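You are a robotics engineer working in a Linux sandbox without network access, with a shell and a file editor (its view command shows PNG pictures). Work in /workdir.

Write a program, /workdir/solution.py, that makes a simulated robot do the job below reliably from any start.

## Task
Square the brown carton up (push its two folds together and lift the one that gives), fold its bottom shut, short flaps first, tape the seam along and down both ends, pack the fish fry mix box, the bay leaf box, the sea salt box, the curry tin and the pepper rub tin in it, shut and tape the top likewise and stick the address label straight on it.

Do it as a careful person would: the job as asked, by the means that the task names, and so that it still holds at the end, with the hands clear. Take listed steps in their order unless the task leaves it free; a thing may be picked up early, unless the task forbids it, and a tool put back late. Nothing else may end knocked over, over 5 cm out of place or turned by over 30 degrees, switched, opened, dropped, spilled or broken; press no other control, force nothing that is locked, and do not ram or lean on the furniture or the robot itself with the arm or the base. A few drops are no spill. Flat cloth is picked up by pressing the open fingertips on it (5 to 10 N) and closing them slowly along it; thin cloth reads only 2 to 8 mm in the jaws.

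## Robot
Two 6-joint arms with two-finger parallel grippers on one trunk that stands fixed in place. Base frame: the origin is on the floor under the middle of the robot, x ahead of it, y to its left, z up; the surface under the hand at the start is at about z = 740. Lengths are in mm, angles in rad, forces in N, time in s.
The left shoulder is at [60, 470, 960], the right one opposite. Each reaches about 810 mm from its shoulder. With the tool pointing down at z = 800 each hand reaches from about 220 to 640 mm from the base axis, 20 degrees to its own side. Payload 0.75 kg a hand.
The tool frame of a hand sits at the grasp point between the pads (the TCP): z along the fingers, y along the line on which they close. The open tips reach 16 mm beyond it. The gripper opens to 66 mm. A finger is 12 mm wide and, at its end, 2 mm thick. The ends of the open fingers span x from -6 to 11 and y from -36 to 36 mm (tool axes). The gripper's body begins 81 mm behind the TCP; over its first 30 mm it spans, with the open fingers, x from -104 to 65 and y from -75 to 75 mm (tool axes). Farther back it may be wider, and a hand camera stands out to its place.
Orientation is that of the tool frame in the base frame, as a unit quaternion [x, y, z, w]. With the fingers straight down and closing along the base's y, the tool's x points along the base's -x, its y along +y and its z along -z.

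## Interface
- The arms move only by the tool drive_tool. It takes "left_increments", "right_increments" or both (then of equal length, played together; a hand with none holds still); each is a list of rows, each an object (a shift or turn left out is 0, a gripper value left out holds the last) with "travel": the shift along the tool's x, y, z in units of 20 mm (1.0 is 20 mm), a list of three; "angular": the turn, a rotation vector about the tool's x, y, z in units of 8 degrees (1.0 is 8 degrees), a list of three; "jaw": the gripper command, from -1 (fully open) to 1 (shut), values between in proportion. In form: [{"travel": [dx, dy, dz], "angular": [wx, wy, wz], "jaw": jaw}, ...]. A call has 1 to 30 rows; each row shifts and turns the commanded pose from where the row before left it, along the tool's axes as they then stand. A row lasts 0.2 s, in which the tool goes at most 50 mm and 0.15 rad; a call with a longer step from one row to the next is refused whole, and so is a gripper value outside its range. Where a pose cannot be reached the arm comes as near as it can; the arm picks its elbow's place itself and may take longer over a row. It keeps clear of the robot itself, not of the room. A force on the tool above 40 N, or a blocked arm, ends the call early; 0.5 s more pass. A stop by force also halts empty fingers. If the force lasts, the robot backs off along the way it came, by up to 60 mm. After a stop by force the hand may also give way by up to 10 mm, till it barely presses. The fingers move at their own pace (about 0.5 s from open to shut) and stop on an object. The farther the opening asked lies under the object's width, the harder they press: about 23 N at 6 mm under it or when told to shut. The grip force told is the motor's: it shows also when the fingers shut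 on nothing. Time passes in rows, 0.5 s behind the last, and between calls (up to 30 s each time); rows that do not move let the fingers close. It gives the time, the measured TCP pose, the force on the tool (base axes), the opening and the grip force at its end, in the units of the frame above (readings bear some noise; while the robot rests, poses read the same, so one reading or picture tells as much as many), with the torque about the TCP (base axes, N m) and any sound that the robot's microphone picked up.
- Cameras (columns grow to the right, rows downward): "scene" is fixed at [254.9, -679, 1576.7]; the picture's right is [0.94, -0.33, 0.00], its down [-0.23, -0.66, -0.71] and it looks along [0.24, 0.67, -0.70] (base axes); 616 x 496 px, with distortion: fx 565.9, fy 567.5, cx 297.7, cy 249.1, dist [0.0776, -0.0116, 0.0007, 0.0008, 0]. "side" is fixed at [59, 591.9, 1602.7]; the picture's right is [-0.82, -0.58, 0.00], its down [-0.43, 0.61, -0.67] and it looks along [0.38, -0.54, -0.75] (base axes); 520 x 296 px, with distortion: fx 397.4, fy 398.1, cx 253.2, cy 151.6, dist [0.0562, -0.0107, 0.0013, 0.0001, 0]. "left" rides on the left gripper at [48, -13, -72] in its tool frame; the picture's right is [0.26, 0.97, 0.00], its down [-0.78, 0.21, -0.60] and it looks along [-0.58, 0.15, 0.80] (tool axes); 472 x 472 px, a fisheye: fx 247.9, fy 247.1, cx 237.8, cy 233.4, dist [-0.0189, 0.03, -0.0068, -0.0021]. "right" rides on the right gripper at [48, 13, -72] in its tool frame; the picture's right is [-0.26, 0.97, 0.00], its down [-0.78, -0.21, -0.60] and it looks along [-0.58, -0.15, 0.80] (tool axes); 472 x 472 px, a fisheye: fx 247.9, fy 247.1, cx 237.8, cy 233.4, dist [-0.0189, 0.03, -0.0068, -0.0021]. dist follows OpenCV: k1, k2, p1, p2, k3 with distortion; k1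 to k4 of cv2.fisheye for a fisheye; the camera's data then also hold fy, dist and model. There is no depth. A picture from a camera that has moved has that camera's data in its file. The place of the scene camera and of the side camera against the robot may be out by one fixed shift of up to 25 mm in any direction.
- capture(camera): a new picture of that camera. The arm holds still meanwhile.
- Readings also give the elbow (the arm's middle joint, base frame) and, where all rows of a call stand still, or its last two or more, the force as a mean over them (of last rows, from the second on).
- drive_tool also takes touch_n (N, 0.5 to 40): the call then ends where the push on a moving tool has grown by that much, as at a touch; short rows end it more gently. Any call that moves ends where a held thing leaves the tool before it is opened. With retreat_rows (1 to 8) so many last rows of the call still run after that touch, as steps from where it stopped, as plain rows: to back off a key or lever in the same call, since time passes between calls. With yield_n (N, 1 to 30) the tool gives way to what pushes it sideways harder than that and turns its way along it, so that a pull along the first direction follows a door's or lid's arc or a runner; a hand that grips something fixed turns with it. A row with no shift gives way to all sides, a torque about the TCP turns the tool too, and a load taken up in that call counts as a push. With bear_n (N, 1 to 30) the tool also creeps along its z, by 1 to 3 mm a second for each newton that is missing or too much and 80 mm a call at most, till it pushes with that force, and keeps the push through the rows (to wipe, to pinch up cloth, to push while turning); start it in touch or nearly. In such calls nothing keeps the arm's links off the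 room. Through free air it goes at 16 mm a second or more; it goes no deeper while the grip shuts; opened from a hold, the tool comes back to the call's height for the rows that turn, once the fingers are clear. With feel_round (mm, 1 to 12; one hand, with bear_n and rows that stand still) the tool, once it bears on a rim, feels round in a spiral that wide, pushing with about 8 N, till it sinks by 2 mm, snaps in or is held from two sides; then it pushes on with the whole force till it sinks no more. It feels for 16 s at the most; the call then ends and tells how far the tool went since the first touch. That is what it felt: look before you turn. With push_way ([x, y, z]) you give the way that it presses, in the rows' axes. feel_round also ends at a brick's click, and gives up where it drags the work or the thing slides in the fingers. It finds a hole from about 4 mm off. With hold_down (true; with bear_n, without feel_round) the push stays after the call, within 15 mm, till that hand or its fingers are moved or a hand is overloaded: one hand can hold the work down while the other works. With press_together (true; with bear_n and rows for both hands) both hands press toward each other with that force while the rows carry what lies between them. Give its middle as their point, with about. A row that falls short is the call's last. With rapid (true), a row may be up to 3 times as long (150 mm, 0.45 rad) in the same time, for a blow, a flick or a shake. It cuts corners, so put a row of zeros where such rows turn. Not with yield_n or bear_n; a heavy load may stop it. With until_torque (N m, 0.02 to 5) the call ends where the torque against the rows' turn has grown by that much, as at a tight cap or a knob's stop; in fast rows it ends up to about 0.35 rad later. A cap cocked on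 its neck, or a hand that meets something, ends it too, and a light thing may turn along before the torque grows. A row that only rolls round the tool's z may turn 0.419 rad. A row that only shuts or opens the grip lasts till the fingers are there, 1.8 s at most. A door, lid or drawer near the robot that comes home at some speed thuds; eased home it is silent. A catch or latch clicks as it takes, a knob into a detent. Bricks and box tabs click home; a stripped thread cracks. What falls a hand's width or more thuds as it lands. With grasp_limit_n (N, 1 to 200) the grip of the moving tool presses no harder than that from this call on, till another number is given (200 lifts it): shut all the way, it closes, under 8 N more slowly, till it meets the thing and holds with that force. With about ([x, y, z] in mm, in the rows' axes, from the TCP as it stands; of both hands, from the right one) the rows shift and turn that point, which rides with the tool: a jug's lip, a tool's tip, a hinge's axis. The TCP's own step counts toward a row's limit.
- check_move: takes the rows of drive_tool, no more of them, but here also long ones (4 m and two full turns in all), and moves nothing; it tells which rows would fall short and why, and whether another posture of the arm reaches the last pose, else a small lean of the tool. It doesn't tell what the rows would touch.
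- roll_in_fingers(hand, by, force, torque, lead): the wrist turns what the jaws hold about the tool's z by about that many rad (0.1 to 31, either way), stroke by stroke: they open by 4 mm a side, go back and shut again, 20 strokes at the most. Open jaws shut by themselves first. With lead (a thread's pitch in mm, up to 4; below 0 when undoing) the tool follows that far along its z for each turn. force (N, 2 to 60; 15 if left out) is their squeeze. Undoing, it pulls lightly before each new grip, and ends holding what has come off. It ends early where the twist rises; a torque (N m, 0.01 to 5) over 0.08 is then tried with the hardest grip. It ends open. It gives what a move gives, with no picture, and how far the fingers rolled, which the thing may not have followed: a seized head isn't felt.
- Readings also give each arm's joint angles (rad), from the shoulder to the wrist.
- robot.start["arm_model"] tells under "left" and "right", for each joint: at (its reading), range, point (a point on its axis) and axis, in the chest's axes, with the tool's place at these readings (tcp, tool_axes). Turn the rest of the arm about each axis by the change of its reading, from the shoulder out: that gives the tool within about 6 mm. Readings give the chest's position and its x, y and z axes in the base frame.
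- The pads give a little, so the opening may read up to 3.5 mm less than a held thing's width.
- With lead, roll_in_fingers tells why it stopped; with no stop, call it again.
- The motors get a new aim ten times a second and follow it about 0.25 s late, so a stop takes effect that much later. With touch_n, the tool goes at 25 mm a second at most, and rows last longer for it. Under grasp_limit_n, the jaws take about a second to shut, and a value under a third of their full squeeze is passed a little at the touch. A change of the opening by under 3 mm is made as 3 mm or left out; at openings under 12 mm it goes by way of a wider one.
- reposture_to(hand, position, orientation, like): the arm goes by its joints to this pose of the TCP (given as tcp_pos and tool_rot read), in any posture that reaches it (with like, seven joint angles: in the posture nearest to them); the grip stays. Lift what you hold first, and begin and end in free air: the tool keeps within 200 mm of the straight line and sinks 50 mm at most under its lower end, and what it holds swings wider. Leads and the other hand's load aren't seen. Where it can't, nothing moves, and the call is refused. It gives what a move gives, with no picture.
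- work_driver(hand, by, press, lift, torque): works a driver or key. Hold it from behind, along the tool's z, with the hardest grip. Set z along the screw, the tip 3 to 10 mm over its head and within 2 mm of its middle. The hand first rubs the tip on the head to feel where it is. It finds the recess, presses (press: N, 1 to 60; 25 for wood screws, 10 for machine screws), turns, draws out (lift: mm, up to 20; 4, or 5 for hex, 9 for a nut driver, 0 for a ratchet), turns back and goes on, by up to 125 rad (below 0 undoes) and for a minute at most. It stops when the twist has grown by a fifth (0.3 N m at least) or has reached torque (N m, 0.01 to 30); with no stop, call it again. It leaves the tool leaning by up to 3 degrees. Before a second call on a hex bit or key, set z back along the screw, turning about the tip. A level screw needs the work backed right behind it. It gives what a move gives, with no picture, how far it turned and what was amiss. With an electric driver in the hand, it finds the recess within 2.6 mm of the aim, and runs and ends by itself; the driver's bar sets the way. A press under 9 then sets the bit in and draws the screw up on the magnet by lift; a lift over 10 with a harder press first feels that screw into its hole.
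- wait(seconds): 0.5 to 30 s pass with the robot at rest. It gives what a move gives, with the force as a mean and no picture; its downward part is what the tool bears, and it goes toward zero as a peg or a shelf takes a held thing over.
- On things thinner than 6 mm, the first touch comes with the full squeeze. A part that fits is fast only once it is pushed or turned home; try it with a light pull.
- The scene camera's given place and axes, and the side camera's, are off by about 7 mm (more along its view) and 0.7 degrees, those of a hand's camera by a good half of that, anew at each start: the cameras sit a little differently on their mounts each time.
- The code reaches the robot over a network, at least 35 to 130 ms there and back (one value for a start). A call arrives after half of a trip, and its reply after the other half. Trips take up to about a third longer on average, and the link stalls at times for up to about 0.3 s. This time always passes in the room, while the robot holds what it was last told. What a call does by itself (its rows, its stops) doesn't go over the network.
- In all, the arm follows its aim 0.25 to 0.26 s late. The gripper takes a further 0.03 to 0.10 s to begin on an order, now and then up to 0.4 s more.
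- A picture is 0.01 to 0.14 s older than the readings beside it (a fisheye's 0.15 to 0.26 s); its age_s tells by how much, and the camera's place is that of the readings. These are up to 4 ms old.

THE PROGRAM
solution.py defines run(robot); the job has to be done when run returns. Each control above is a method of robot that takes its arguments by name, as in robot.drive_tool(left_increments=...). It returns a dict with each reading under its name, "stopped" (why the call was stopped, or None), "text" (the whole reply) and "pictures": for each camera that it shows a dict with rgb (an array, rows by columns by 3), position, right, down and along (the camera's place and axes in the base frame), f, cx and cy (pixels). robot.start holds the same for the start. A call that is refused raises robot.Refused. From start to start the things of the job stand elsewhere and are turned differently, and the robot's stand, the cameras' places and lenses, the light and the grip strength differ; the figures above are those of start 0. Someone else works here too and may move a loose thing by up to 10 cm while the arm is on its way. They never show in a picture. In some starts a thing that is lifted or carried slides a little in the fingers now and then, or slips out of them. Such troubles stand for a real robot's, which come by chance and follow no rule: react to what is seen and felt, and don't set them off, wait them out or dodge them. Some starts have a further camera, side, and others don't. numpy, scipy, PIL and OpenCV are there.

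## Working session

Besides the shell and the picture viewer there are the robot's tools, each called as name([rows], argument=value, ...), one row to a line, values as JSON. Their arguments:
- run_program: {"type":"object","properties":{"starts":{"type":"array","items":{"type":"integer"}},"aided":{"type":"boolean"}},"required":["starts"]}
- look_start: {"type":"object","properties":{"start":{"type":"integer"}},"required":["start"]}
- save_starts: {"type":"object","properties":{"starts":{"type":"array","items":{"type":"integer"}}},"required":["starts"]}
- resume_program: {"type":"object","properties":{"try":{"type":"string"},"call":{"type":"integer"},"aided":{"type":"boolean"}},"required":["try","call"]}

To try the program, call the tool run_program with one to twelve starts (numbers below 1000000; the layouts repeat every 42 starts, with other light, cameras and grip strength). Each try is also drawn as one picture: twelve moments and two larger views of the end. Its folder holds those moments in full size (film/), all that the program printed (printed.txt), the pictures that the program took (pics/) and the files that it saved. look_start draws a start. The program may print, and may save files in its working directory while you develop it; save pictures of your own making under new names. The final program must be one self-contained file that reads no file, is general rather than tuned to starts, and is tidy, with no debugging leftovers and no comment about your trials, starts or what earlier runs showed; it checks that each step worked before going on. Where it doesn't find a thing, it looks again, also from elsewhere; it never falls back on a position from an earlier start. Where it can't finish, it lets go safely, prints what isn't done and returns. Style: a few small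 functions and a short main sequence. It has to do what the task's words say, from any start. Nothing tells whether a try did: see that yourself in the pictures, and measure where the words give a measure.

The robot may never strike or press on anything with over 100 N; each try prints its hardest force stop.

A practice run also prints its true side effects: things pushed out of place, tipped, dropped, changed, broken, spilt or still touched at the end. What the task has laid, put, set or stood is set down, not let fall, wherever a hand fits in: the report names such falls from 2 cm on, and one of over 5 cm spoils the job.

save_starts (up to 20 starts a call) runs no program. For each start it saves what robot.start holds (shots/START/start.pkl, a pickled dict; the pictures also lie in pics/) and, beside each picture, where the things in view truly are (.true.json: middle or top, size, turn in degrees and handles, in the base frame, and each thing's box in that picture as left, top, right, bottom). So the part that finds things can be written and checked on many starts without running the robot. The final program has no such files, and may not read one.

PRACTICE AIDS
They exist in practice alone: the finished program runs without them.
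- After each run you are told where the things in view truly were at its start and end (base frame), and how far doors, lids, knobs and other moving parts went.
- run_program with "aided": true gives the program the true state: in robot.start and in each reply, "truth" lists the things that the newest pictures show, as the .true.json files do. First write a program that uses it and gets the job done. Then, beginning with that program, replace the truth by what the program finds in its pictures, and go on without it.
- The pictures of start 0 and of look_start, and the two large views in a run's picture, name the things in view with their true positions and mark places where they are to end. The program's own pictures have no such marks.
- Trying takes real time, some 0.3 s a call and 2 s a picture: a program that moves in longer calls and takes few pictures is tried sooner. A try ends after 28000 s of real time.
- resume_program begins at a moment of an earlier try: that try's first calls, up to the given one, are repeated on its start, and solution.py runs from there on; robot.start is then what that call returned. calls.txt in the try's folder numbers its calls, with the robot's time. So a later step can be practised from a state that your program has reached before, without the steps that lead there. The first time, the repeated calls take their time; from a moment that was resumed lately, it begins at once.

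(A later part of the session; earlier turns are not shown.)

View /workdir/v/a.png

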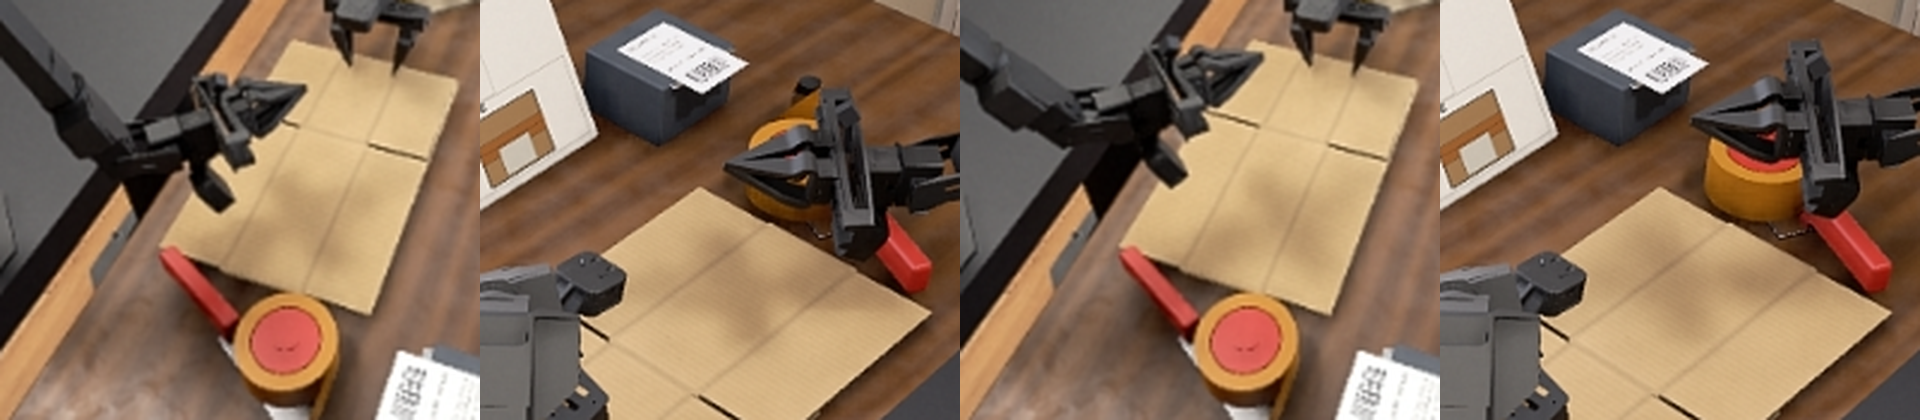

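```bash
cd /workdir; ls; ls runs exp src tools; wc -l src/*
```

```text
exp
layouts.pkl
pics
runs
shots
solution.py
src
start0
tools
v
exp:
fing.py
gun1.py
gun2.py
gun3.py
gun4.py
gun5.py
keep.py
sq1.py
sq10.py
sq11.py
sq2.py
sq3.py
sq4.py
sq5.py
sq6.py
sq7.py
sq8.py
sq9.py
touch.py
x0.py

runs:
004_start0
005_start27
005_start32
006_start27
007_start27
008_start27
009_start27
010_start27
011_start27
012_start27
013_start27
014_start27
015_start27
016_start27
017_start27
018_start27
019_start27
020_start27
021_start27
022_start27
023_start27
024_start27
025_start27
026_start27

src:
00_geometry.py
10_arm.py
20_vision.py
30_calibrate.py
50_gun.py
dev.py

tools:
build.py
cam.py
idan.py
idfit.py
idmodel.py
kin.py
last.sh
lib.py
mont.py
pics.sh
tab.py
   86 src/00_geometry.py
  182 src/10_arm.py
   65 src/20_vision.py
  133 src/30_calibrate.py
   23 src/50_gun.py
   48 src/dev.py
  537 total
```

```bash
cd /workdir; cat src/00_geometry.py src/10_arm.py
```

```text
"""Set up, pack, tape and label a carton with two arms."""
import cv2
import numpy as np
from scipy.ndimage import map_coordinates
from scipy.optimize import least_squares
from scipy.spatial.transform import Rotation

X, Y, Z = np.eye(3)
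DEG = np.pi / 180
TABLE = 740.0


class Failed(Exception):
    """A step did not work and cannot be put right."""


# ---------------------------------------------------------------- geometry

def unit(v):
    return np.asarray(v, float) / np.linalg.norm(v)


def rot(vector):
    return cv2.Rodrigues(np.array(vector, float))[0]


def rotvec(R):
    return Rotation.from_matrix(R[:3, :3]).as_rotvec()


def pose(p=(0, 0, 0), R=np.eye(3)):
    T = np.eye(4)
    T[:3, :3], T[:3, 3] = R, p
    return T


def shift(x=0.0, y=0.0, z=0.0):
    return pose((x, y, z))


def turn(axis, angle, about=(0, 0, 0)):
    R = rot(np.asarray(axis, float) * angle)
    return pose(about - R @ about, R)


def inv(T):
    return pose(-T[:3, :3].T @ T[:3, 3], T[:3, :3].T)


def apply(T, points):
    return np.asarray(points, float) @ T[:3, :3].T + T[:3, 3]


def placed(x, y, yaw, z=TABLE):
    return pose((x, y, z), rot(Z * yaw))


def yaw_of(T):
    return np.arctan2(T[1, 0], T[0, 0])


def wrap(angle, period=2 * np.pi):
    return (angle + period / 2) % period - period / 2


def tool(p, along, closing, point=(0, 0, 0)):
    """Tool pose with the fingers `along`, closing along `closing` and the tool's `point` at p."""
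    z = unit(along)
    y = unit(closing - z * (z @ closing))
    R = np.column_stack([np.cross(y, z), y, z])
    return pose(p - R @ point, R)


def between(A, B, t):
    R = A[:3, :3] @ rot(rotvec(inv(A) @ B) * t)
    return pose(A[:3, 3] + t * (B - A)[:3, 3], R)


def gap(A, B):
    """Distance and angle between two poses."""
    return np.linalg.norm((A - B)[:3, 3]), np.linalg.norm(rotvec(inv(A) @ B))


def skew(v):
    return np.array([[0, -v[2], v[1]], [v[2], 0, -v[0]], [-v[1], v[0], 0]])


# ---------------------------------------------------------------- arms

LOW = np.array([-3.054, -1.815, 0.035, -3.054, -1.833, -3.054])
HIGH = np.array([3.054, 1.222, 3.107, 3.054, 2.199, 3.054])
UPPER_ARM, ELBOW_SET, FOREARM, HAND = np.hypot(60, 300), np.arctan2(60, 300), 300.0, 199.7
REST = np.array([0.6, 0.4, 1.6, 0.0, 1.2, 0.0])
# Spread of the calibration terms: joint zeros, joint scales, droop, base shift and tilt, camera shift and tilt.
SPREAD = np.r_[np.array([0.6, 0.6, 0.6, 2, 2, 2]) * DEG, [0.5 * DEG] * 6, [0.2 * DEG] * 4,
               [3.0] * 3, [0.3 * DEG] * 3, 2.5, 2.5, 6.0, [0.4 * DEG] * 3]


class Arm:
    """One arm: kinematics, its calibration and the pose that it was last told."""

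    def __init__(self, name, side, reply):
        self.name, self.side = name, side
        self.shoulder = np.array([60.0, 470.0 * side, 960.0])
        self.terms = np.zeros(len(SPREAD))
        self.update(reply)
        self.aim = self.read

    def update(self, reply):
        def value(key):
            return np.array(reply[f"{self.name}_{key}"], float)
        self.read = pose(value("tcp_pos"), Rotation.from_quat(value("tool_rot")).as_matrix())
        self.q = np.delete(value("joint angles"), 2)
        self.force, self.opening = value("contact_force"), float(value("opening"))

    def chain(self, q):
        """Tool pose, and a point and the axis of each joint."""
        R, points, axes = np.eye(3), [self.shoulder], []
        links = ((0, 0, 0), (60, 0, 300), (0, 0, FOREARM), (0, 0, 0), (0, 0, 0), (0, 0, HAND))
        roll = -self.side * Z
        for angle, axis, link in zip(q, (roll, Y, Y, roll, Y, roll), links):
            axes.append(R @ axis)
            R = R @ rot(axis * angle)
            points.append(points[-1] + R @ link)
        return pose(points[-1], R), np.array(points[:-1]), np.array(axes)

    def solve(self, T, flipped=False):
        """Joint angles for a tool pose, or None beyond the arm's reach."""
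        w = T[:3, 3] - HAND * T[:3, 2] - self.shoulder
        c = (w @ w - UPPER_ARM ** 2 - FOREARM ** 2) / (2 * UPPER_ARM * FOREARM)
        if abs(c) > 1:
            return None
        yaw, bend, s = np.arctan2(w[1], w[0]), np.arccos(c), -1 if flipped else 1
        lean = np.arctan2(np.hypot(w[0], w[1]), w[2]) - np.arctan2(FOREARM * np.sin(bend), UPPER_ARM + FOREARM * c)
        M = (rot(Z * yaw) @ rot(Y * (lean + bend))).T @ T[:3, :3]
        return np.array([-self.side * yaw, lean - ELBOW_SET, bend + ELBOW_SET,
                         -self.side * np.arctan2(s * M[1, 2], s * M[0, 2]), s * np.arccos(np.clip(M[2, 2], -1, 1)),
                         -self.side * np.arctan2(s * M[2, 1], -s * M[2, 0])])

    def slack(self, T):
        """How far (rad) a pose stays from joint limits, full stretch and a straight wrist."""
        q = self.solve(T)
        if q is None:
            return -1.0
        return min((q - LOW).min(), (HIGH - q).min(), q[2] - 0.4, q[4] - 0.2)

    def basis(self, q):
        """Effect of each calibration term on the tool (shift at the TCP, turn), without the camera's terms."""
        T, points, axes = self.chain(q)
        J = np.vstack([np.cross(axes, T[:3, 3] - points).T, axes.T])
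        masses = ((0.8, 0.3 * points[1] + 0.7 * points[2], 2), (0.75, (points[2] + points[3]) / 2, 4),
                  (0.85, apply(T, (-8, 0, -115)), 6))
        load = np.array([sum(np.cross(p - points[j], -0.00981 * m * Z) @ axes[j] for m, p, n in masses if j < n)
                         for j in range(6)])
        base = np.block([[np.eye(3), -skew(T[:3, 3] - self.shoulder)], [np.zeros((3, 3)), np.eye(3)]])
        return np.hstack([J, J * (q - REST), (J * load)[:, 1:5], base])

    def corrected(self, read, q):
        """True tool pose for a pose that the motors read."""
        error = self.basis(q) @ self.terms[:-6]
        return pose(read[:3, 3] + error[:3], rot(error[3:]) @ read[:3, :3])

    def as_read(self, T):
        """Pose that the motors read when the tool truly is at T."""
        read = T
        for _ in range(2):
            q = self.solve(read)
            if q is None:
                raise Failed(f"the {self.name} arm cannot reach {np.round(T[:3, 3])}")
            error = self.basis(q) @ self.terms[:-6]
            read = pose(T[:3, 3] - error[:3], rot(-error[3:]) @ T[:3, :3])
        return read

    @property
    def pose(self):
        return self.corrected(self.read, self.q)

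    @property
    def goal(self):
        """True pose that belongs to the commanded one."""
        return self.corrected(self.aim, self.q)


def jaw_for(opening):
    return float(np.clip(1 - opening / 33.0, -1, 1))


class Rig:
    """The robot: moves in true poses of the base frame, and takes pictures."""

    def __init__(self, robot):
        self.robot, self.reply = robot, robot.start
        self.left, self.right = Arm("left", 1, robot.start), Arm("right", -1, robot.start)
        self.arms = (self.left, self.right)
        self.fixed = {name: np.eye(4) for name in ("scene", "side") if name in robot.start["pictures"]}

    def note(self, reply):
        self.reply = reply
        for arm in self.arms:
            arm.update(reply)
        return reply["stopped"]

    def play(self, aims, openings=None, **options):
        """Send one commanded pose per row for each arm in `aims`. Returns why it stopped, if it did."""
        for first in range(0, len(next(iter(aims.values()))), 30):
            rows = {}
            for arm, path in aims.items():
                rows[arm.name + "_increments"] = part = []
                for T in path[first:first + 30]:
                    step, arm.aim = inv(arm.aim) @ T, T
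                    part.append({"travel": list(step[:3, 3] / 20), "angular": list(rotvec(step) / (8 * DEG))})
                if openings and arm in openings:
                    part[0]["jaw"] = jaw_for(openings[arm])
            stopped = self.note(self.robot.drive_tool(**rows, **options))
            if "out of reach" in self.reply["text"]:
                stopped = stopped or "out of reach"
            if stopped:
                for arm in aims:
                    arm.aim = arm.read
                return stopped
        return None

    def move(self, ways, speed=150, openings=None, **options):
        """Go straight through the waypoints of each arm (equally many), at `speed` mm/s at most."""
        ways = {arm: [arm.aim] + [arm.as_read(T) for T in (way if isinstance(way, list) else [way])]
                for arm, way in ways.items()}
        aims = {arm: [] for arm in ways}
        for k in range(1, len(next(iter(ways.values())))):
            gaps = np.max([gap(way[k - 1], way[k]) for way in ways.values()], axis=0)
            count = int(np.ceil(max(gaps[0] / (0.2 * speed), gaps[1] / min(0.14, speed / 900), 1e-3)))
            for arm, way in ways.items():
                aims[arm] += [between(way[k - 1], way[k], (i + 1) / count) for i in range(count)]
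        return self.play(aims, openings, **options)

    def swing(self, goals, openings=None):
        """Go to a pose of each arm evenly by its joints."""
        ends = {arm: (arm.solve(arm.aim), arm.solve(arm.as_read(T))) for arm, T in goals.items()}
        count = 2
        while True:
            aims = {arm: [arm.chain(a + (b - a) * t)[0] for t in np.linspace(0, 1, count + 1)]
                    for arm, (a, b) in ends.items()}
            worst = np.max([gap(A, B) for path in aims.values() for A, B in zip(path, path[1:])], axis=0)
            need = max(worst[0] / 42, worst[1] / 0.14)
            if need <= 1:
                return self.play({arm: path[1:] for arm, path in aims.items()}, openings)
            count = int(count * need) + 1

    def settle(self, goals, within=1.2):
        """Take out what friction and droop leave between the tools and their goals."""
        for _ in range(4):
            aims = {}
            for arm, T in goals.items():
                off, angle = gap(arm.pose, T)
                if off > within or angle > 0.8 * DEG:
                    step = inv(arm.pose) @ T
                    aims[arm] = [arm.aim @ between(np.eye(4), step, min(0.9, 30 / off, 0.12 / angle))]
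            if not aims or self.play(aims):
                return

    def grip(self, openings, **options):
        return self.play({arm: [arm.aim] * 3 for arm in openings}, openings, **options)

    def look(self, camera):
        """A new picture of a fixed camera (by name) or of an arm's camera."""
        name = camera if isinstance(camera, str) else camera.name
        view = View(self.robot.capture(camera=name)["pictures"][name])
        return view.moved(self.fixed[name] @ view.T) if name in self.fixed else view.on(camera)
```

```bash
cd /workdir; cat src/20_vision.py src/30_calibrate.py src/50_gun.py src/dev.py; cat tools/build.py tools/lib.py tools/last.sh tools/pics.sh
```

```text
# ---------------------------------------------------------------- pictures

class View:
    """A picture with its camera."""

    def __init__(self, picture):
        self.rgb = np.asarray(picture["rgb"])
        axes = np.column_stack([picture[key] for key in ("right", "down", "along")])
        self.T = pose(picture["position"], Rotation.from_matrix(axes).as_matrix())
        self.focal = np.array([picture["f"], picture.get("fy", picture["f"])], float)
        self.centre = np.array([picture["cx"], picture["cy"]], float)
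        self.dist = np.array(picture.get("dist", np.zeros(5)), float)
        self.fisheye = picture.get("model") == "fisheye"

    def moved(self, T):
        view = object.__new__(View)
        view.__dict__.update(self.__dict__, T=T)
        return view

    def on(self, arm):
        """The same picture with its camera where the arm's calibration puts it."""
        self.given, self.read, self.q, self.opening = self.T, arm.read, arm.q, arm.opening
        return self.recalibrated(arm)

    def recalibrated(self, arm):
        self.tool = arm.corrected(self.read, self.q)
        return self.moved(self.tool @ inv(self.read) @ self.given @ pose(arm.terms[-6:-3], rot(arm.terms[-3:])))

    def project(self, points):
        x, y, z = np.moveaxis((np.asarray(points, float) - self.T[:3, 3]) @ self.T[:3, :3], -1, 0)
        k = self.dist
        if self.fisheye:
            r = np.hypot(x, y) + 1e-9
            t = np.arctan2(r, z)
            scale = np.minimum(t, 1.5) * np.polyval([*k[3::-1], 1], np.minimum(t, 1.2) ** 2) / r
            u, v = x * scale, y * scale
        else:
            x, y = np.clip(x / np.maximum(z, 1), -2, 2), np.clip(y / np.maximum(z, 1), -2, 2)
            r2 = np.minimum(x * x + y * y, 1.5)
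            scale = np.polyval([k[4], k[1], k[0], 1], r2)
            u = x * scale + 2 * k[2] * x * y + k[3] * (r2 + 2 * x * x)
            v = y * scale + 2 * k[3] * x * y + k[2] * (r2 + 2 * y * y)
        return np.stack([u, v], -1) * self.focal + self.centre

    def inside(self, pixels, margin=3):
        ok = ((pixels >= margin) & (pixels < np.array(self.rgb.shape[1::-1]) - margin)).all(-1)
        return ok & (np.linalg.norm(pixels - self.centre, axis=-1) < 252) if self.fisheye else ok

    def rays(self, pixels):
        K = np.array([[self.focal[0], 0, self.centre[0]], [0, self.focal[1], self.centre[1]], [0, 0, 1]])
        undistort = cv2.fisheye.undistortPoints if self.fisheye else cv2.undistortPoints
        flat = undistort(np.array(pixels, float).reshape(-1, 1, 2), K, self.dist).reshape(-1, 2)
        return np.c_[flat, np.ones(len(flat))] @ self.T[:3, :3].T

    def on_level(self, pixels, z):
        rays = self.rays(pixels)
        return self.T[:3, 3] + rays * ((z - self.T[2, 3]) / rays[:, 2:])

    def sample(self, image, pixels):
        """Values of an image of this view's size at pixels given in an array of two or three dimensions."""
        grid = np.asarray(pixels, np.float32).reshape(len(pixels), -1, 2)
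        values = cv2.remap(image, grid[..., 0], grid[..., 1], cv2.INTER_LINEAR)
        return values.reshape(pixels.shape[:-1] + image.shape[2:])


# ---------------------------------------------------------------- the flat carton and self-calibration

def flat_edges():
    """Points on the flat carton's top face: place, inward direction, and kind (0 rim, 1 slot, 2 crease)."""
    lines = []
    for s in (1, -1):
        lines += [((-110, s * 131.5, 6.9), (42, s * 131.5, 12.7), -s * Y, 0),
                  ((58, s * 135.5, 13.5), (282, s * 135.5, 13), -s * Y, 0),
                  ((287, s * 55, 12.5), (287, s * 130, 12.5), -X, 0),
                  ((-117, s * 55, 6.5), (-117, s * 125, 6.5), X, 0),
                  ((50, s * 55, 13), (50, s * 125, 13), X, 1),
                  ((-110, s * 46.5, 6.9), (42, s * 46.5, 12.7), Y, 2),
                  ((58, s * 50.5, 13.5), (282, s * 50.5, 13), Y, 2)]
    points = np.vstack([np.linspace(a, b, 14) for a, b, _, _ in lines])
    return points, np.repeat([line[2] for line in lines], 14, 0), np.repeat([line[3] for line in lines], 14)


def profiles(view, image, points, inward, along, reach):
    """An image sampled across edges: the profiles, their offsets, and the pixels with their normals."""
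    pixels = view.project(points)
    tangent = view.project(points + along) - pixels
    tangent /= np.linalg.norm(tangent, axis=1, keepdims=True) + 1e-9
    normal = tangent[:, ::-1] * [-1, 1]
    normal *= np.where((normal * (view.project(points + inward) - pixels)).sum(1) < 0, -1, 1)[:, None]
    offsets = np.arange(-reach - 2, reach + 2.01, 0.25)
    across = pixels[:, None] + offsets[:, None] * normal[:, None]
    values = np.mean([view.sample(image, across + d * tangent[:, None]) for d in range(-2, 3)], axis=0)
    return values, offsets[8:-8], pixels, normal


def gripper_mask(view):
    """Where a picture is dull and grey, as the robot is."""
    rgb = cv2.GaussianBlur(view.rgb, (0, 0), 1).astype(np.float32)
    dull = (rgb[..., 0] - rgb[..., 2] < 12) & (rgb[..., 1] < 150)
    return cv2.dilate(cv2.morphologyEx(dull.astype(np.uint8), cv2.MORPH_OPEN, np.ones((7, 7))), np.ones((9, 9)))


def sight_flat(view, flat, reach):
    """Camera pose relative to the flat carton, with the information matrix of (shift, turn), or None."""
    grey = cv2.GaussianBlur(view.rgb[..., :2].mean(-1).astype(np.float32), (0, 0), 0.7)
    hidden, (points, inward, kind) = gripper_mask(view), flat_edges()
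    start, x = inv(flat) @ view.T, np.zeros(6)

    def camera(x):
        return view.moved(pose(start[:3, 3] + x[:3], rot(x[3:]) @ start[:3, :3]))

    card = np.median(view.sample(grey, camera(x).project(points + 25 * inward)))
    for reach in [r for r in (26, 22, 18, 12, 8, 4, 2.5, 2.5) if r <= reach]:
        values, offsets, pixels, normal = profiles(camera(x), grey, points, inward, np.cross(inward, Z), reach)
        step = (values[:, 12:-4] - values[:, 4:-12]) * ((values[:, 16:] > 0.75 * card) | (reach <= 4))
        line = (values[:, :-16] + values[:, 16:]) / 2 - values[:, 8:-8]
        score = np.where((kind == 0)[:, None], step, line)
        found = pixels + offsets[score.argmax(1), None] * normal
        ok = (score.max(1) > np.where(kind == 2, 3, 18)) & view.inside(found) & ((kind == 0) | (reach <= 4))
        ok &= view.sample(hidden, found) == 0
        if ok.sum() < 20:
            return None
        fit = least_squares(
            lambda x: np.r_[((camera(x).project(points[ok]) - found[ok]) * normal[ok]).sum(1), x[:3] / 30, x[3:] / 0.1],
            x, loss="cauchy", f_scale=max(0.4, reach / 6), x_scale=[1, 1, 1, 0.003, 0.003, 0.003])
        x = fit.x
    if (abs(fit.fun) < 0.7).sum() < max(70, 0.7 * ok.sum()):
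        return None
    return camera(x).T, fit.jac.T @ fit.jac


def solve_calibration(rig, sights, flat):
    """Fit both arms' terms and the flat carton's place to the sights. Returns the place and each sight's misfit."""
    n = len(SPREAD)
    floor = np.diag([0.7] * 3 + [0.1 * DEG] * 3) ** 2
    for _ in range(4):
        H = np.diag(np.r_[SPREAD, SPREAD, 100, 100, 1] ** -2.0)
        g = -H @ np.r_[rig.left.terms, rig.right.terms, 0, 0, 0]
        misfits = []
        for arm, view, relative, information in sights:
            believed, seen = view.recalibrated(arm).T, flat @ relative
            error = np.r_[(seen - believed)[:3, 3], rotvec(seen @ inv(believed))]
            lever = np.block([[np.eye(3), -skew((believed - view.tool)[:3, 3])], [np.zeros((3, 3)), np.eye(3)]])
            A = np.zeros((6, 2 * n + 3))
            first = rig.arms.index(arm) * n
            A[:, first:first + n] = np.hstack([lever @ arm.basis(view.q), np.kron(np.eye(2), believed[:3, :3])])
            A[:2, -3:-1], A[:, -1] = -np.eye(2), -np.r_[np.cross(Z, (seen - flat)[:3, 3]), Z]
            B = np.kron(np.eye(2), flat[:3, :3])
            W = np.linalg.inv(B @ np.linalg.inv(information) @ B.T * 0.5 + floor)
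            misfits.append(np.sqrt(error @ W @ error / 6))
            H, g = H + A.T @ W @ A, g + A.T @ W @ error
        step = np.linalg.solve(H, g)
        rig.left.terms, rig.right.terms = rig.left.terms + step[:n], rig.right.terms + step[n:2 * n]
        flat = placed(*(flat[:2, 3] + step[-3:-1]), yaw_of(flat) + step[-1])
    return flat, np.array(misfits)


def gaze(eye, target, roll):
    """Tool pose that aims the hand's camera from about `eye` at `target`; at roll 0 the camera is uppermost."""
    along = unit(np.subtract(target, eye))
    return tool(eye, along, np.cross(along, Z)) @ turn(Z, roll) @ turn(Y, 0.5) @ shift(-48, 0, 72)


def calibration_poses(arm, target):
    """Varied poses, high over the table, from which the hand's camera sees the whole flat carton."""
    poses = []
    for x, y, z, roll in ((380, 200, 1130, 0), (330, 330, 1030, -50), (470, 260, 1050, -80), (430, 150, 1150, -130),
                          (300, 220, 1060, 40), (400, 310, 1000, 80), (470, 210, 1100, 120), (340, 150, 1130, 150),
                          (420, 250, 1020, 20), (300, 290, 1120, -20)):
        eye = np.array([x, arm.side * y + 0.5 * target[1], z])
        poses.append(gaze(eye, target, arm.side * roll * DEG))
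    return poses


def calibrate(rig, flat):
    """Find the arms' and cameras' errors from views of the flat carton. Returns the carton's place."""
    sights = []
    middle = apply(flat, (85, 0, 0))
    for k, poses in enumerate(zip(*[calibration_poses(arm, middle) for arm in rig.arms])):
        goals = {arm: T for arm, T in zip(rig.arms, poses) if arm.slack(T) > 0.1}
        if goals:
            rig.swing(goals)
            rig.note(rig.robot.wait(seconds=0.5))
        for arm in goals:
            view = rig.look(arm)
            sight = sight_flat(view, flat, 26 if k < 3 else 12)
            if sight:
                sights.append((arm, view, *sight))
                flat, misfits = solve_calibration(rig, sights, flat)
    print("misfits", np.round(misfits, 1))
    for name in rig.fixed:
        view = rig.look(name)
        sight = sight_flat(view, flat, 22)
        if sight:
            rig.fixed[name] = flat @ sight[0] @ inv(view.T)
    return flat



# ---------------------------------------------------------------- the tape gun
# Gun frame: x to the nose, z up along the roller while the gun lies on its side, origin on the table.

ROLLER = np.array([139.5, -47.5, 0.0])
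ROLLER_RADIUS = 12.0
GUN_MID = 29.0
GUN_GRIP = tool(np.array([-52, -14, 29.0]), -Z, Y)


def gun_rolled(lying, t, heading):
    """The gun part t of the way from lying to standing on its roller, whose lower rim stays in place."""
    rim = apply(lying, ROLLER - ROLLER_RADIUS * Y)
    yaw = yaw_of(lying) + (heading - yaw_of(lying)) * t * t
    return (pose(rim, rot(Z * yaw)) @ turn(X, 80 * DEG * t) @ shift(y=ROLLER_RADIUS)
            @ turn(Z, -60 * DEG * t) @ pose(-ROLLER))


def gun_upright(centre, travel, pitch):
    """The gun with its roller's middle at `centre`, to be drawn along `travel`, the handle raised by `pitch`."""
    frame = pose(centre, np.column_stack([-travel, Z, np.cross(-travel, Z)]))
    return frame @ turn(Z, -pitch) @ pose(-ROLLER - GUN_MID * Z)

# ---- DEV HARNESS
import pickle, base64, time, traceback
np.set_printoptions(precision=1, suppress=True, linewidth=200)
class Tap:
    def __init__(s, robot, n0=0):
        s.r=robot; s.n=n0; s.start=robot.start; s.Refused=robot.Refused; s.truth={}; s.t=robot.start.get('time_s'); s.keep(robot.start); s.log=[]
    def keep(s, rep):
        s.now={t['name']:t for t in rep.get('truth',[])}
        s.truth.update(s.now); s.t=rep.get('time_s',s.t)
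    def __getattr__(s, name):
        def f(**kw):
            rep=getattr(s.r,name)(**kw); s.n+=1; s.keep(rep)
            s.log.append((s.n,name,{k:v for k,v in rep.items() if k not in('pictures','text')}))
            if rep.get('stopped'): print('  [%d] STOPPED'%s.n, rep['stopped'][:75])
            extra=[l for l in rep.get('text','').split('\n') if l and not l.startswith(('time_s','left_','right_','chest','taken','left joints','right joints','stopped','stops so far'))]
            if extra: print('  [%d]'%s.n, ' | '.join(extra)[:260])
            return rep
        return f
def save(rig, job, tag=''):
    st=dict(arms={a.name:{k:v for k,v in a.__dict__.items()} for a in rig.arms}, rig={k:v for k,v in rig.__dict__.items() if k not in('robot','reply','left','right','arms')}, job=dict(job.__dict__), truth=rig.robot.truth)
    pickle.dump(st,open('state_%d.pkl'%rig.robot.n,'wb')); print('== CHECKPOINT',tag,'call',rig.robot.n,'t',rig.robot.t)
class Bag: pass
def boot(robot):
    if STATE is None: return Rig(Tap(robot)), (Job() if 'Job' in globals() else Bag())
    st=pickle.loads(base64.b64decode(STATE)); tap=Tap(robot,CALL0); tap.truth={**st['truth'],**tap.truth}
    rig=object.__new__(Rig); rig.robot=tap; rig.reply=robot.start
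    for n in('left','right'):
        a=object.__new__(Arm); a.__dict__.update(st['arms'][n]); setattr(rig,n,a)
    rig.arms=(rig.left,rig.right); rig.__dict__.update(st['rig']); job=Job() if 'Job' in globals() else Bag(); job.__dict__.update(st['job'])
    return rig, job
def true_place(rig,name):
    t=rig.robot.truth[name]; return placed(*t['centre'][:2],t['yaw']*DEG)
def tell(rig,tag=''):
    T=rig.robot.now; c=T.get('brown carton',{})
    ab=lambda n:''.join(w[0] for w in n.split()[2:]).upper()
    print('[%d] %s'%(rig.robot.n,tag),'C',c.get('centre'),c.get('yaw'),c.get('tilt'),' '.join('%s=%d'%(ab(n),t['now']) for n,t in sorted(T.items()) if 'now' in t and n.startswith('brown') and abs(t['now'])>=1),
          '| L',rig.left.pose[:3,3].round().astype(int),rig.left.force.round().astype(int),round(rig.left.opening),'R',rig.right.pose[:3,3].round().astype(int),rig.right.force.round().astype(int),round(rig.right.opening))
def snap(rig,*cams):
    return [rig.look(c) for c in (cams or ('scene',))]
def run(robot):
    import contextlib
    with open('out.txt','w') as f, contextlib.redirect_stdout(f):
        rig,job=boot(robot)
        try: experiment(rig,job)
        except Exception: print(traceback.format_exc()[-900:])
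        save(rig,job,'end')
    pickle.dump(rig.robot.log,open('log.pkl','wb'))
#!/usr/bin/env python3
# build.py [exp/file.py [run_dir call]]  -> solution.py  (no args: final program)
import sys,glob,base64
src=''.join(open(f).read() for f in sorted(glob.glob('/workdir/src/[0-9]*.py')))
if len(sys.argv)>1:
    st='None';c=0
    if len(sys.argv)>2:
        c=int(sys.argv[3]); st=repr(base64.b64encode(open(f'/workdir/runs/{sys.argv[2]}/state_{c}.pkl','rb').read()).decode())
    src+=open('/workdir/src/dev.py').read()+f'\nSTATE={st}\nCALL0={c}\n'+open(sys.argv[1]).read()
compile(src,'s','exec'); open('/workdir/solution.py','w').write(src)
import glob,json,pickle,sys
from PIL import Image
sys.path.insert(0,'/workdir/tools')
from mont import mont
for _f in sorted(glob.glob('/workdir/src/[0-9]*.py')): exec(compile(open(_f).read(),_f,'exec'))
np.set_printoptions(precision=2,suppress=True,linewidth=200)
class Fake:
    def __init__(s,n=0): s.start=pickle.load(open(f'/workdir/shots/{n}/start.pkl','rb'))
def loadpic(path):
    d=json.load(open(path.replace('.png','.json'))); d['rgb']=np.array(Image.open(path).convert('RGB')); return d
def asview(d):
    v=object.__new__(View); v.__dict__.update(d); return v
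def rect(v,o,ex,ey,w,h,res=1.0,gain=1.0,step=None):
    U,V=np.meshgrid((np.arange(int(w/res))-w/res/2)*res,(np.arange(int(h/res))-h/res/2)*res)
    m=v.project(np.array(o,float)+U[...,None]*np.array(ex,float)+V[...,None]*np.array(ey,float)).astype(np.float32)
    im=cv2.remap(v.rgb,m[...,0],m[...,1],cv2.INTER_CUBIC); im=(255*(im/255.)**(1/gain)).astype(np.uint8)
    if step:
        H,W=im.shape[:2]; o=im.copy()
        for k in range(-60,61):
            x=int(W/2+k*step/res);y=int(H/2+k*step/res); c=(0,255,255) if k%5==0 else (255,255,255)
            cv2.line(o,(x,0),(x,H),c,1);cv2.line(o,(0,y),(W,y),c,1)
        im=cv2.addWeighted(im,.7,o,.3,0)
    return im
def newest(): 
    return sorted(glob.glob('/workdir/runs/*'))[-1]
#!/bin/bash
# print printed.txt of the newest run(s)
n=$(ls /workdir/runs | tail -1 | cut -d_ -f1); for d in /workdir/runs/${n}_*; do echo "## $d"; cut -c1-${1:-260} $d/out.txt $d/printed.txt 2>/dev/null| sed "s/np.float64//g; s/\.0,/,/g; s/\.0\]/]/g; s/  */ /g"; done
#!/bin/bash
# pics.sh cols scale [pattern] [lastN]: montage of the newest run's pictures
d=${RUN:-$(ls -d /workdir/runs/* | tail -1)}
python3 /workdir/tools/mont.py /workdir/v/a.png $1 $2 $(ls $d/pics/*${3}*.png | grep -v '/000_' | tail -${4:-12})
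```

```bash
cd /workdir; for f in exp/sq10.py exp/sq11.py exp/gun4.py exp/gun5.py; do echo "#### $f"; cat $f; done; ls runs/025_start27 runs/026_start27 start0 start0/pics
```

```text
#### exp/sq10.py
def experiment(rig,job):
    L,R=rig.arms
    F=job.flat
    pt=(-3,0,16)
    def hand(s,a,z,lean):
        return F@tool(np.array([a,0,z]),(s*np.sin(lean*DEG),0,-np.cos(lean*DEG)),s*Y,pt)
    def tip(a): return apply(inv(F)@a.pose,pt)
    def ang():
        T=rig.robot.now; return T.get('brown carton left wall',{}).get('now',T.get('brown carton right wall',{}).get('now'))
    def step(l,r,n=2):
        rig.play({a:[pose(F[:3,:3]@np.array(d,float))@a.aim]*n for a,d in((L,l),(R,r))})
        print('  ',tip(L),tip(R),L.force.round(),R.force.round(),ang(),rig.robot.now['brown carton']['tilt'])
        return ang()
    rig.swing({L:hand(1,-128,100,19),R:hand(-1,298,100,24)})
    rig.move({L:hand(1,-126,20,19),R:hand(-1,298,20,24)})
    for a,T in((L,hand(1,-126,-15,19)),(R,hand(-1,298,-15,24))):
        rig.move({a:T},speed=20,touch_n=8); print('touch',tip(a))
    step((0,0,-4),(0,0,0)); save(rig,job,'touched')
    for zr in (9.5,12):
        g={R:hand(-1,295,zr,24)}
        rig.move(g,speed=40); rig.settle(g,0.6); print('at',zr,tip(L),tip(R))
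        step((0,0,0),(-12,0,-1)); step((3,0,0),(-6,0,0))
        for k in range(12):
            th=step((3,0,0),(-3,0,0.7))
            if th>7 or max(np.linalg.norm(a.force) for a in rig.arms)>35: break
        snap(rig,L,R)
        for k in range(4):
            th=step((0,0,0),(0,0,5))
        if th>4: return
        rig.move({L:hand(1,-126,0,19),R:hand(-1,298,12,24)},speed=40)
#### exp/sq11.py
def experiment(rig,job):
    L,R=rig.arms
    F=job.flat
    pt=(-3,0,16)
    def hand(s,a,z,lean):
        return F@tool(np.array([a,0,z]),(s*np.sin(lean*DEG),0,-np.cos(lean*DEG)),s*Y,pt)
    def tip(a): return apply(inv(F)@a.pose,pt)
    def ang():
        T=rig.robot.now; return T.get('brown carton left wall',{}).get('now',T.get('brown carton right wall',{}).get('now'))
    def show(): print('  ',tip(L),tip(R),L.force.round(),R.force.round(),ang(),rig.robot.now['brown carton']['tilt'])
    def fold(th): return np.array([170*np.cos(th*DEG),0,170*np.sin(th*DEG)])
    th=8.7
    for t in (12,16,20,25,30,36,42,48,54):
        d=fold(t)-fold(th); th=t
        rig.move({R:pose(F[:3,:3]@(d+[2,0,0]))@R.goal,L:pose(F[:3,:3]@[-1.5,0,0])@L.goal},speed=60); show()
    snap(rig,L,R,'scene','side'); save(rig,job,'54')
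    for k in range(6):
        rig.move({R:pose(F[:3,:3]@[10,0,-7])@R.goal},speed=60); show()
    rig.note(rig.robot.wait(seconds=5)); show()
#### exp/gun4.py
def gt(rig,tag,H=GUN_GRIP):
    R=rig.right; t=rig.robot.now.get('red tape gun',{}); G=R.pose@inv(H)
    print(rig.robot.n,tag,t.get('centre'),t.get('yaw'),t.get('tilt'),'exp',apply(G,(0,0,29)),'roller',apply(G,ROLLER+29*Z),'F',R.force,rig.reply['right_torque'],R.opening, [k for k in rig.robot.now if 'tape' in k and k!='red tape gun'])
def experiment(rig,job):
    L,R=rig.arms; H=GUN_GRIP
    G=true_place(rig,'red tape gun'); F=job.flat
    hold=lambda z: F@tool(np.array([-90,0,z]),(0.3,0,-1),Y,(4,0,16))
    rig.swing({L:hold(120),R:shift(z=120)@G@H})
    rig.move({R:shift(z=40)@G@H,L:hold(25)},openings={R:50})
    rig.move({R:G@H},speed=60); rig.settle({R:G@H})
    rig.grip({R:0}); gt(rig,'shut'); snap(rig,R)
    G=R.pose@inv(H); G=placed(*G[:2,3],yaw_of(G))
    for ts in((.1,.2,.3),(.4,.5,.6),(.7,.8),(.9,1)):
        rig.move({R:[gun_rolled(G,t,-30*DEG)@H for t in ts]},speed=120); gt(rig,'t%.1f'%ts[-1])
    snap(rig,'side')
    tr=np.array([-.707,.707,0])
    rig.move({R:shift(z=30)@R.goal}); gt(rig,'lift')
    rig.move({R:gun_upright(np.array([530,-420,880.]),tr,75*DEG)@H}); gt(rig,'upright'); snap(rig,R,'side')
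    rig.move({L:hold(-20)},speed=25,touch_n=8); rig.move({L:shift(z=-8)@L.goal})
    rig.move({R:gun_upright(np.array([490,-290,800.]),tr,75*DEG)@H}); gt(rig,'above'); snap(rig,L)
    save(rig,job,'above')
    rig.move({R:gun_upright(np.array([490,-290,750.]),tr,75*DEG)@H},speed=25,touch_n=8); gt(rig,'touch')
    for k in range(5):
        rig.move({R:pose(tr*25-Z*(3 if k==0 else 0))@R.goal},speed=50); gt(rig,'pull')
    snap(rig,R,'side','scene')
#### exp/gun5.py
def gt(rig,tag,H=GUN_GRIP):
    R=rig.right; t=rig.robot.now.get('red tape gun',{}); G=R.pose@inv(H)
    print(rig.robot.n,tag,t.get('centre'),t.get('yaw'),t.get('tilt'),'exp',apply(G,(0,0,29)),'roller',apply(G,ROLLER+29*Z),'F',R.force,rig.reply['right_torque'],R.opening, [k for k in rig.robot.now if 'tape' in k and k!='red tape gun'])
def experiment(rig,job):
    L,R=rig.arms; H=GUN_GRIP
    tr=np.array([-.707,.707,0])
    rig.move({R:gun_upright(np.array([490,-290,750.]),tr,75*DEG)@H},speed=25,touch_n=8); gt(rig,'touch')
    for k in range(3):
        rig.move({R:pose(-Z*4)@R.goal},speed=50); gt(rig,'press')
    for k in range(5):
        rig.move({R:pose(tr*25)@R.goal},speed=50); gt(rig,'pull')
    snap(rig,'side','scene')
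    rig.move({R:pose(Z*50)@R.goal},speed=50); gt(rig,'up')
    snap(rig,'side','scene')
runs/025_start27:
calls.txt
film
film.png
log.pkl
out.txt
pics
printed.txt
solution.py
state_59.pkl
state_68.pkl

runs/026_start27:
calls.txt
film
film.png
log.pkl
out.txt
pics
printed.txt
solution.py
state_73.pkl

start0:
pics

start0/pics:
000_left.json
000_left.png
000_right.json
000_right.png
000_scene.json
000_scene.png
000_side.json
000_side.png
```

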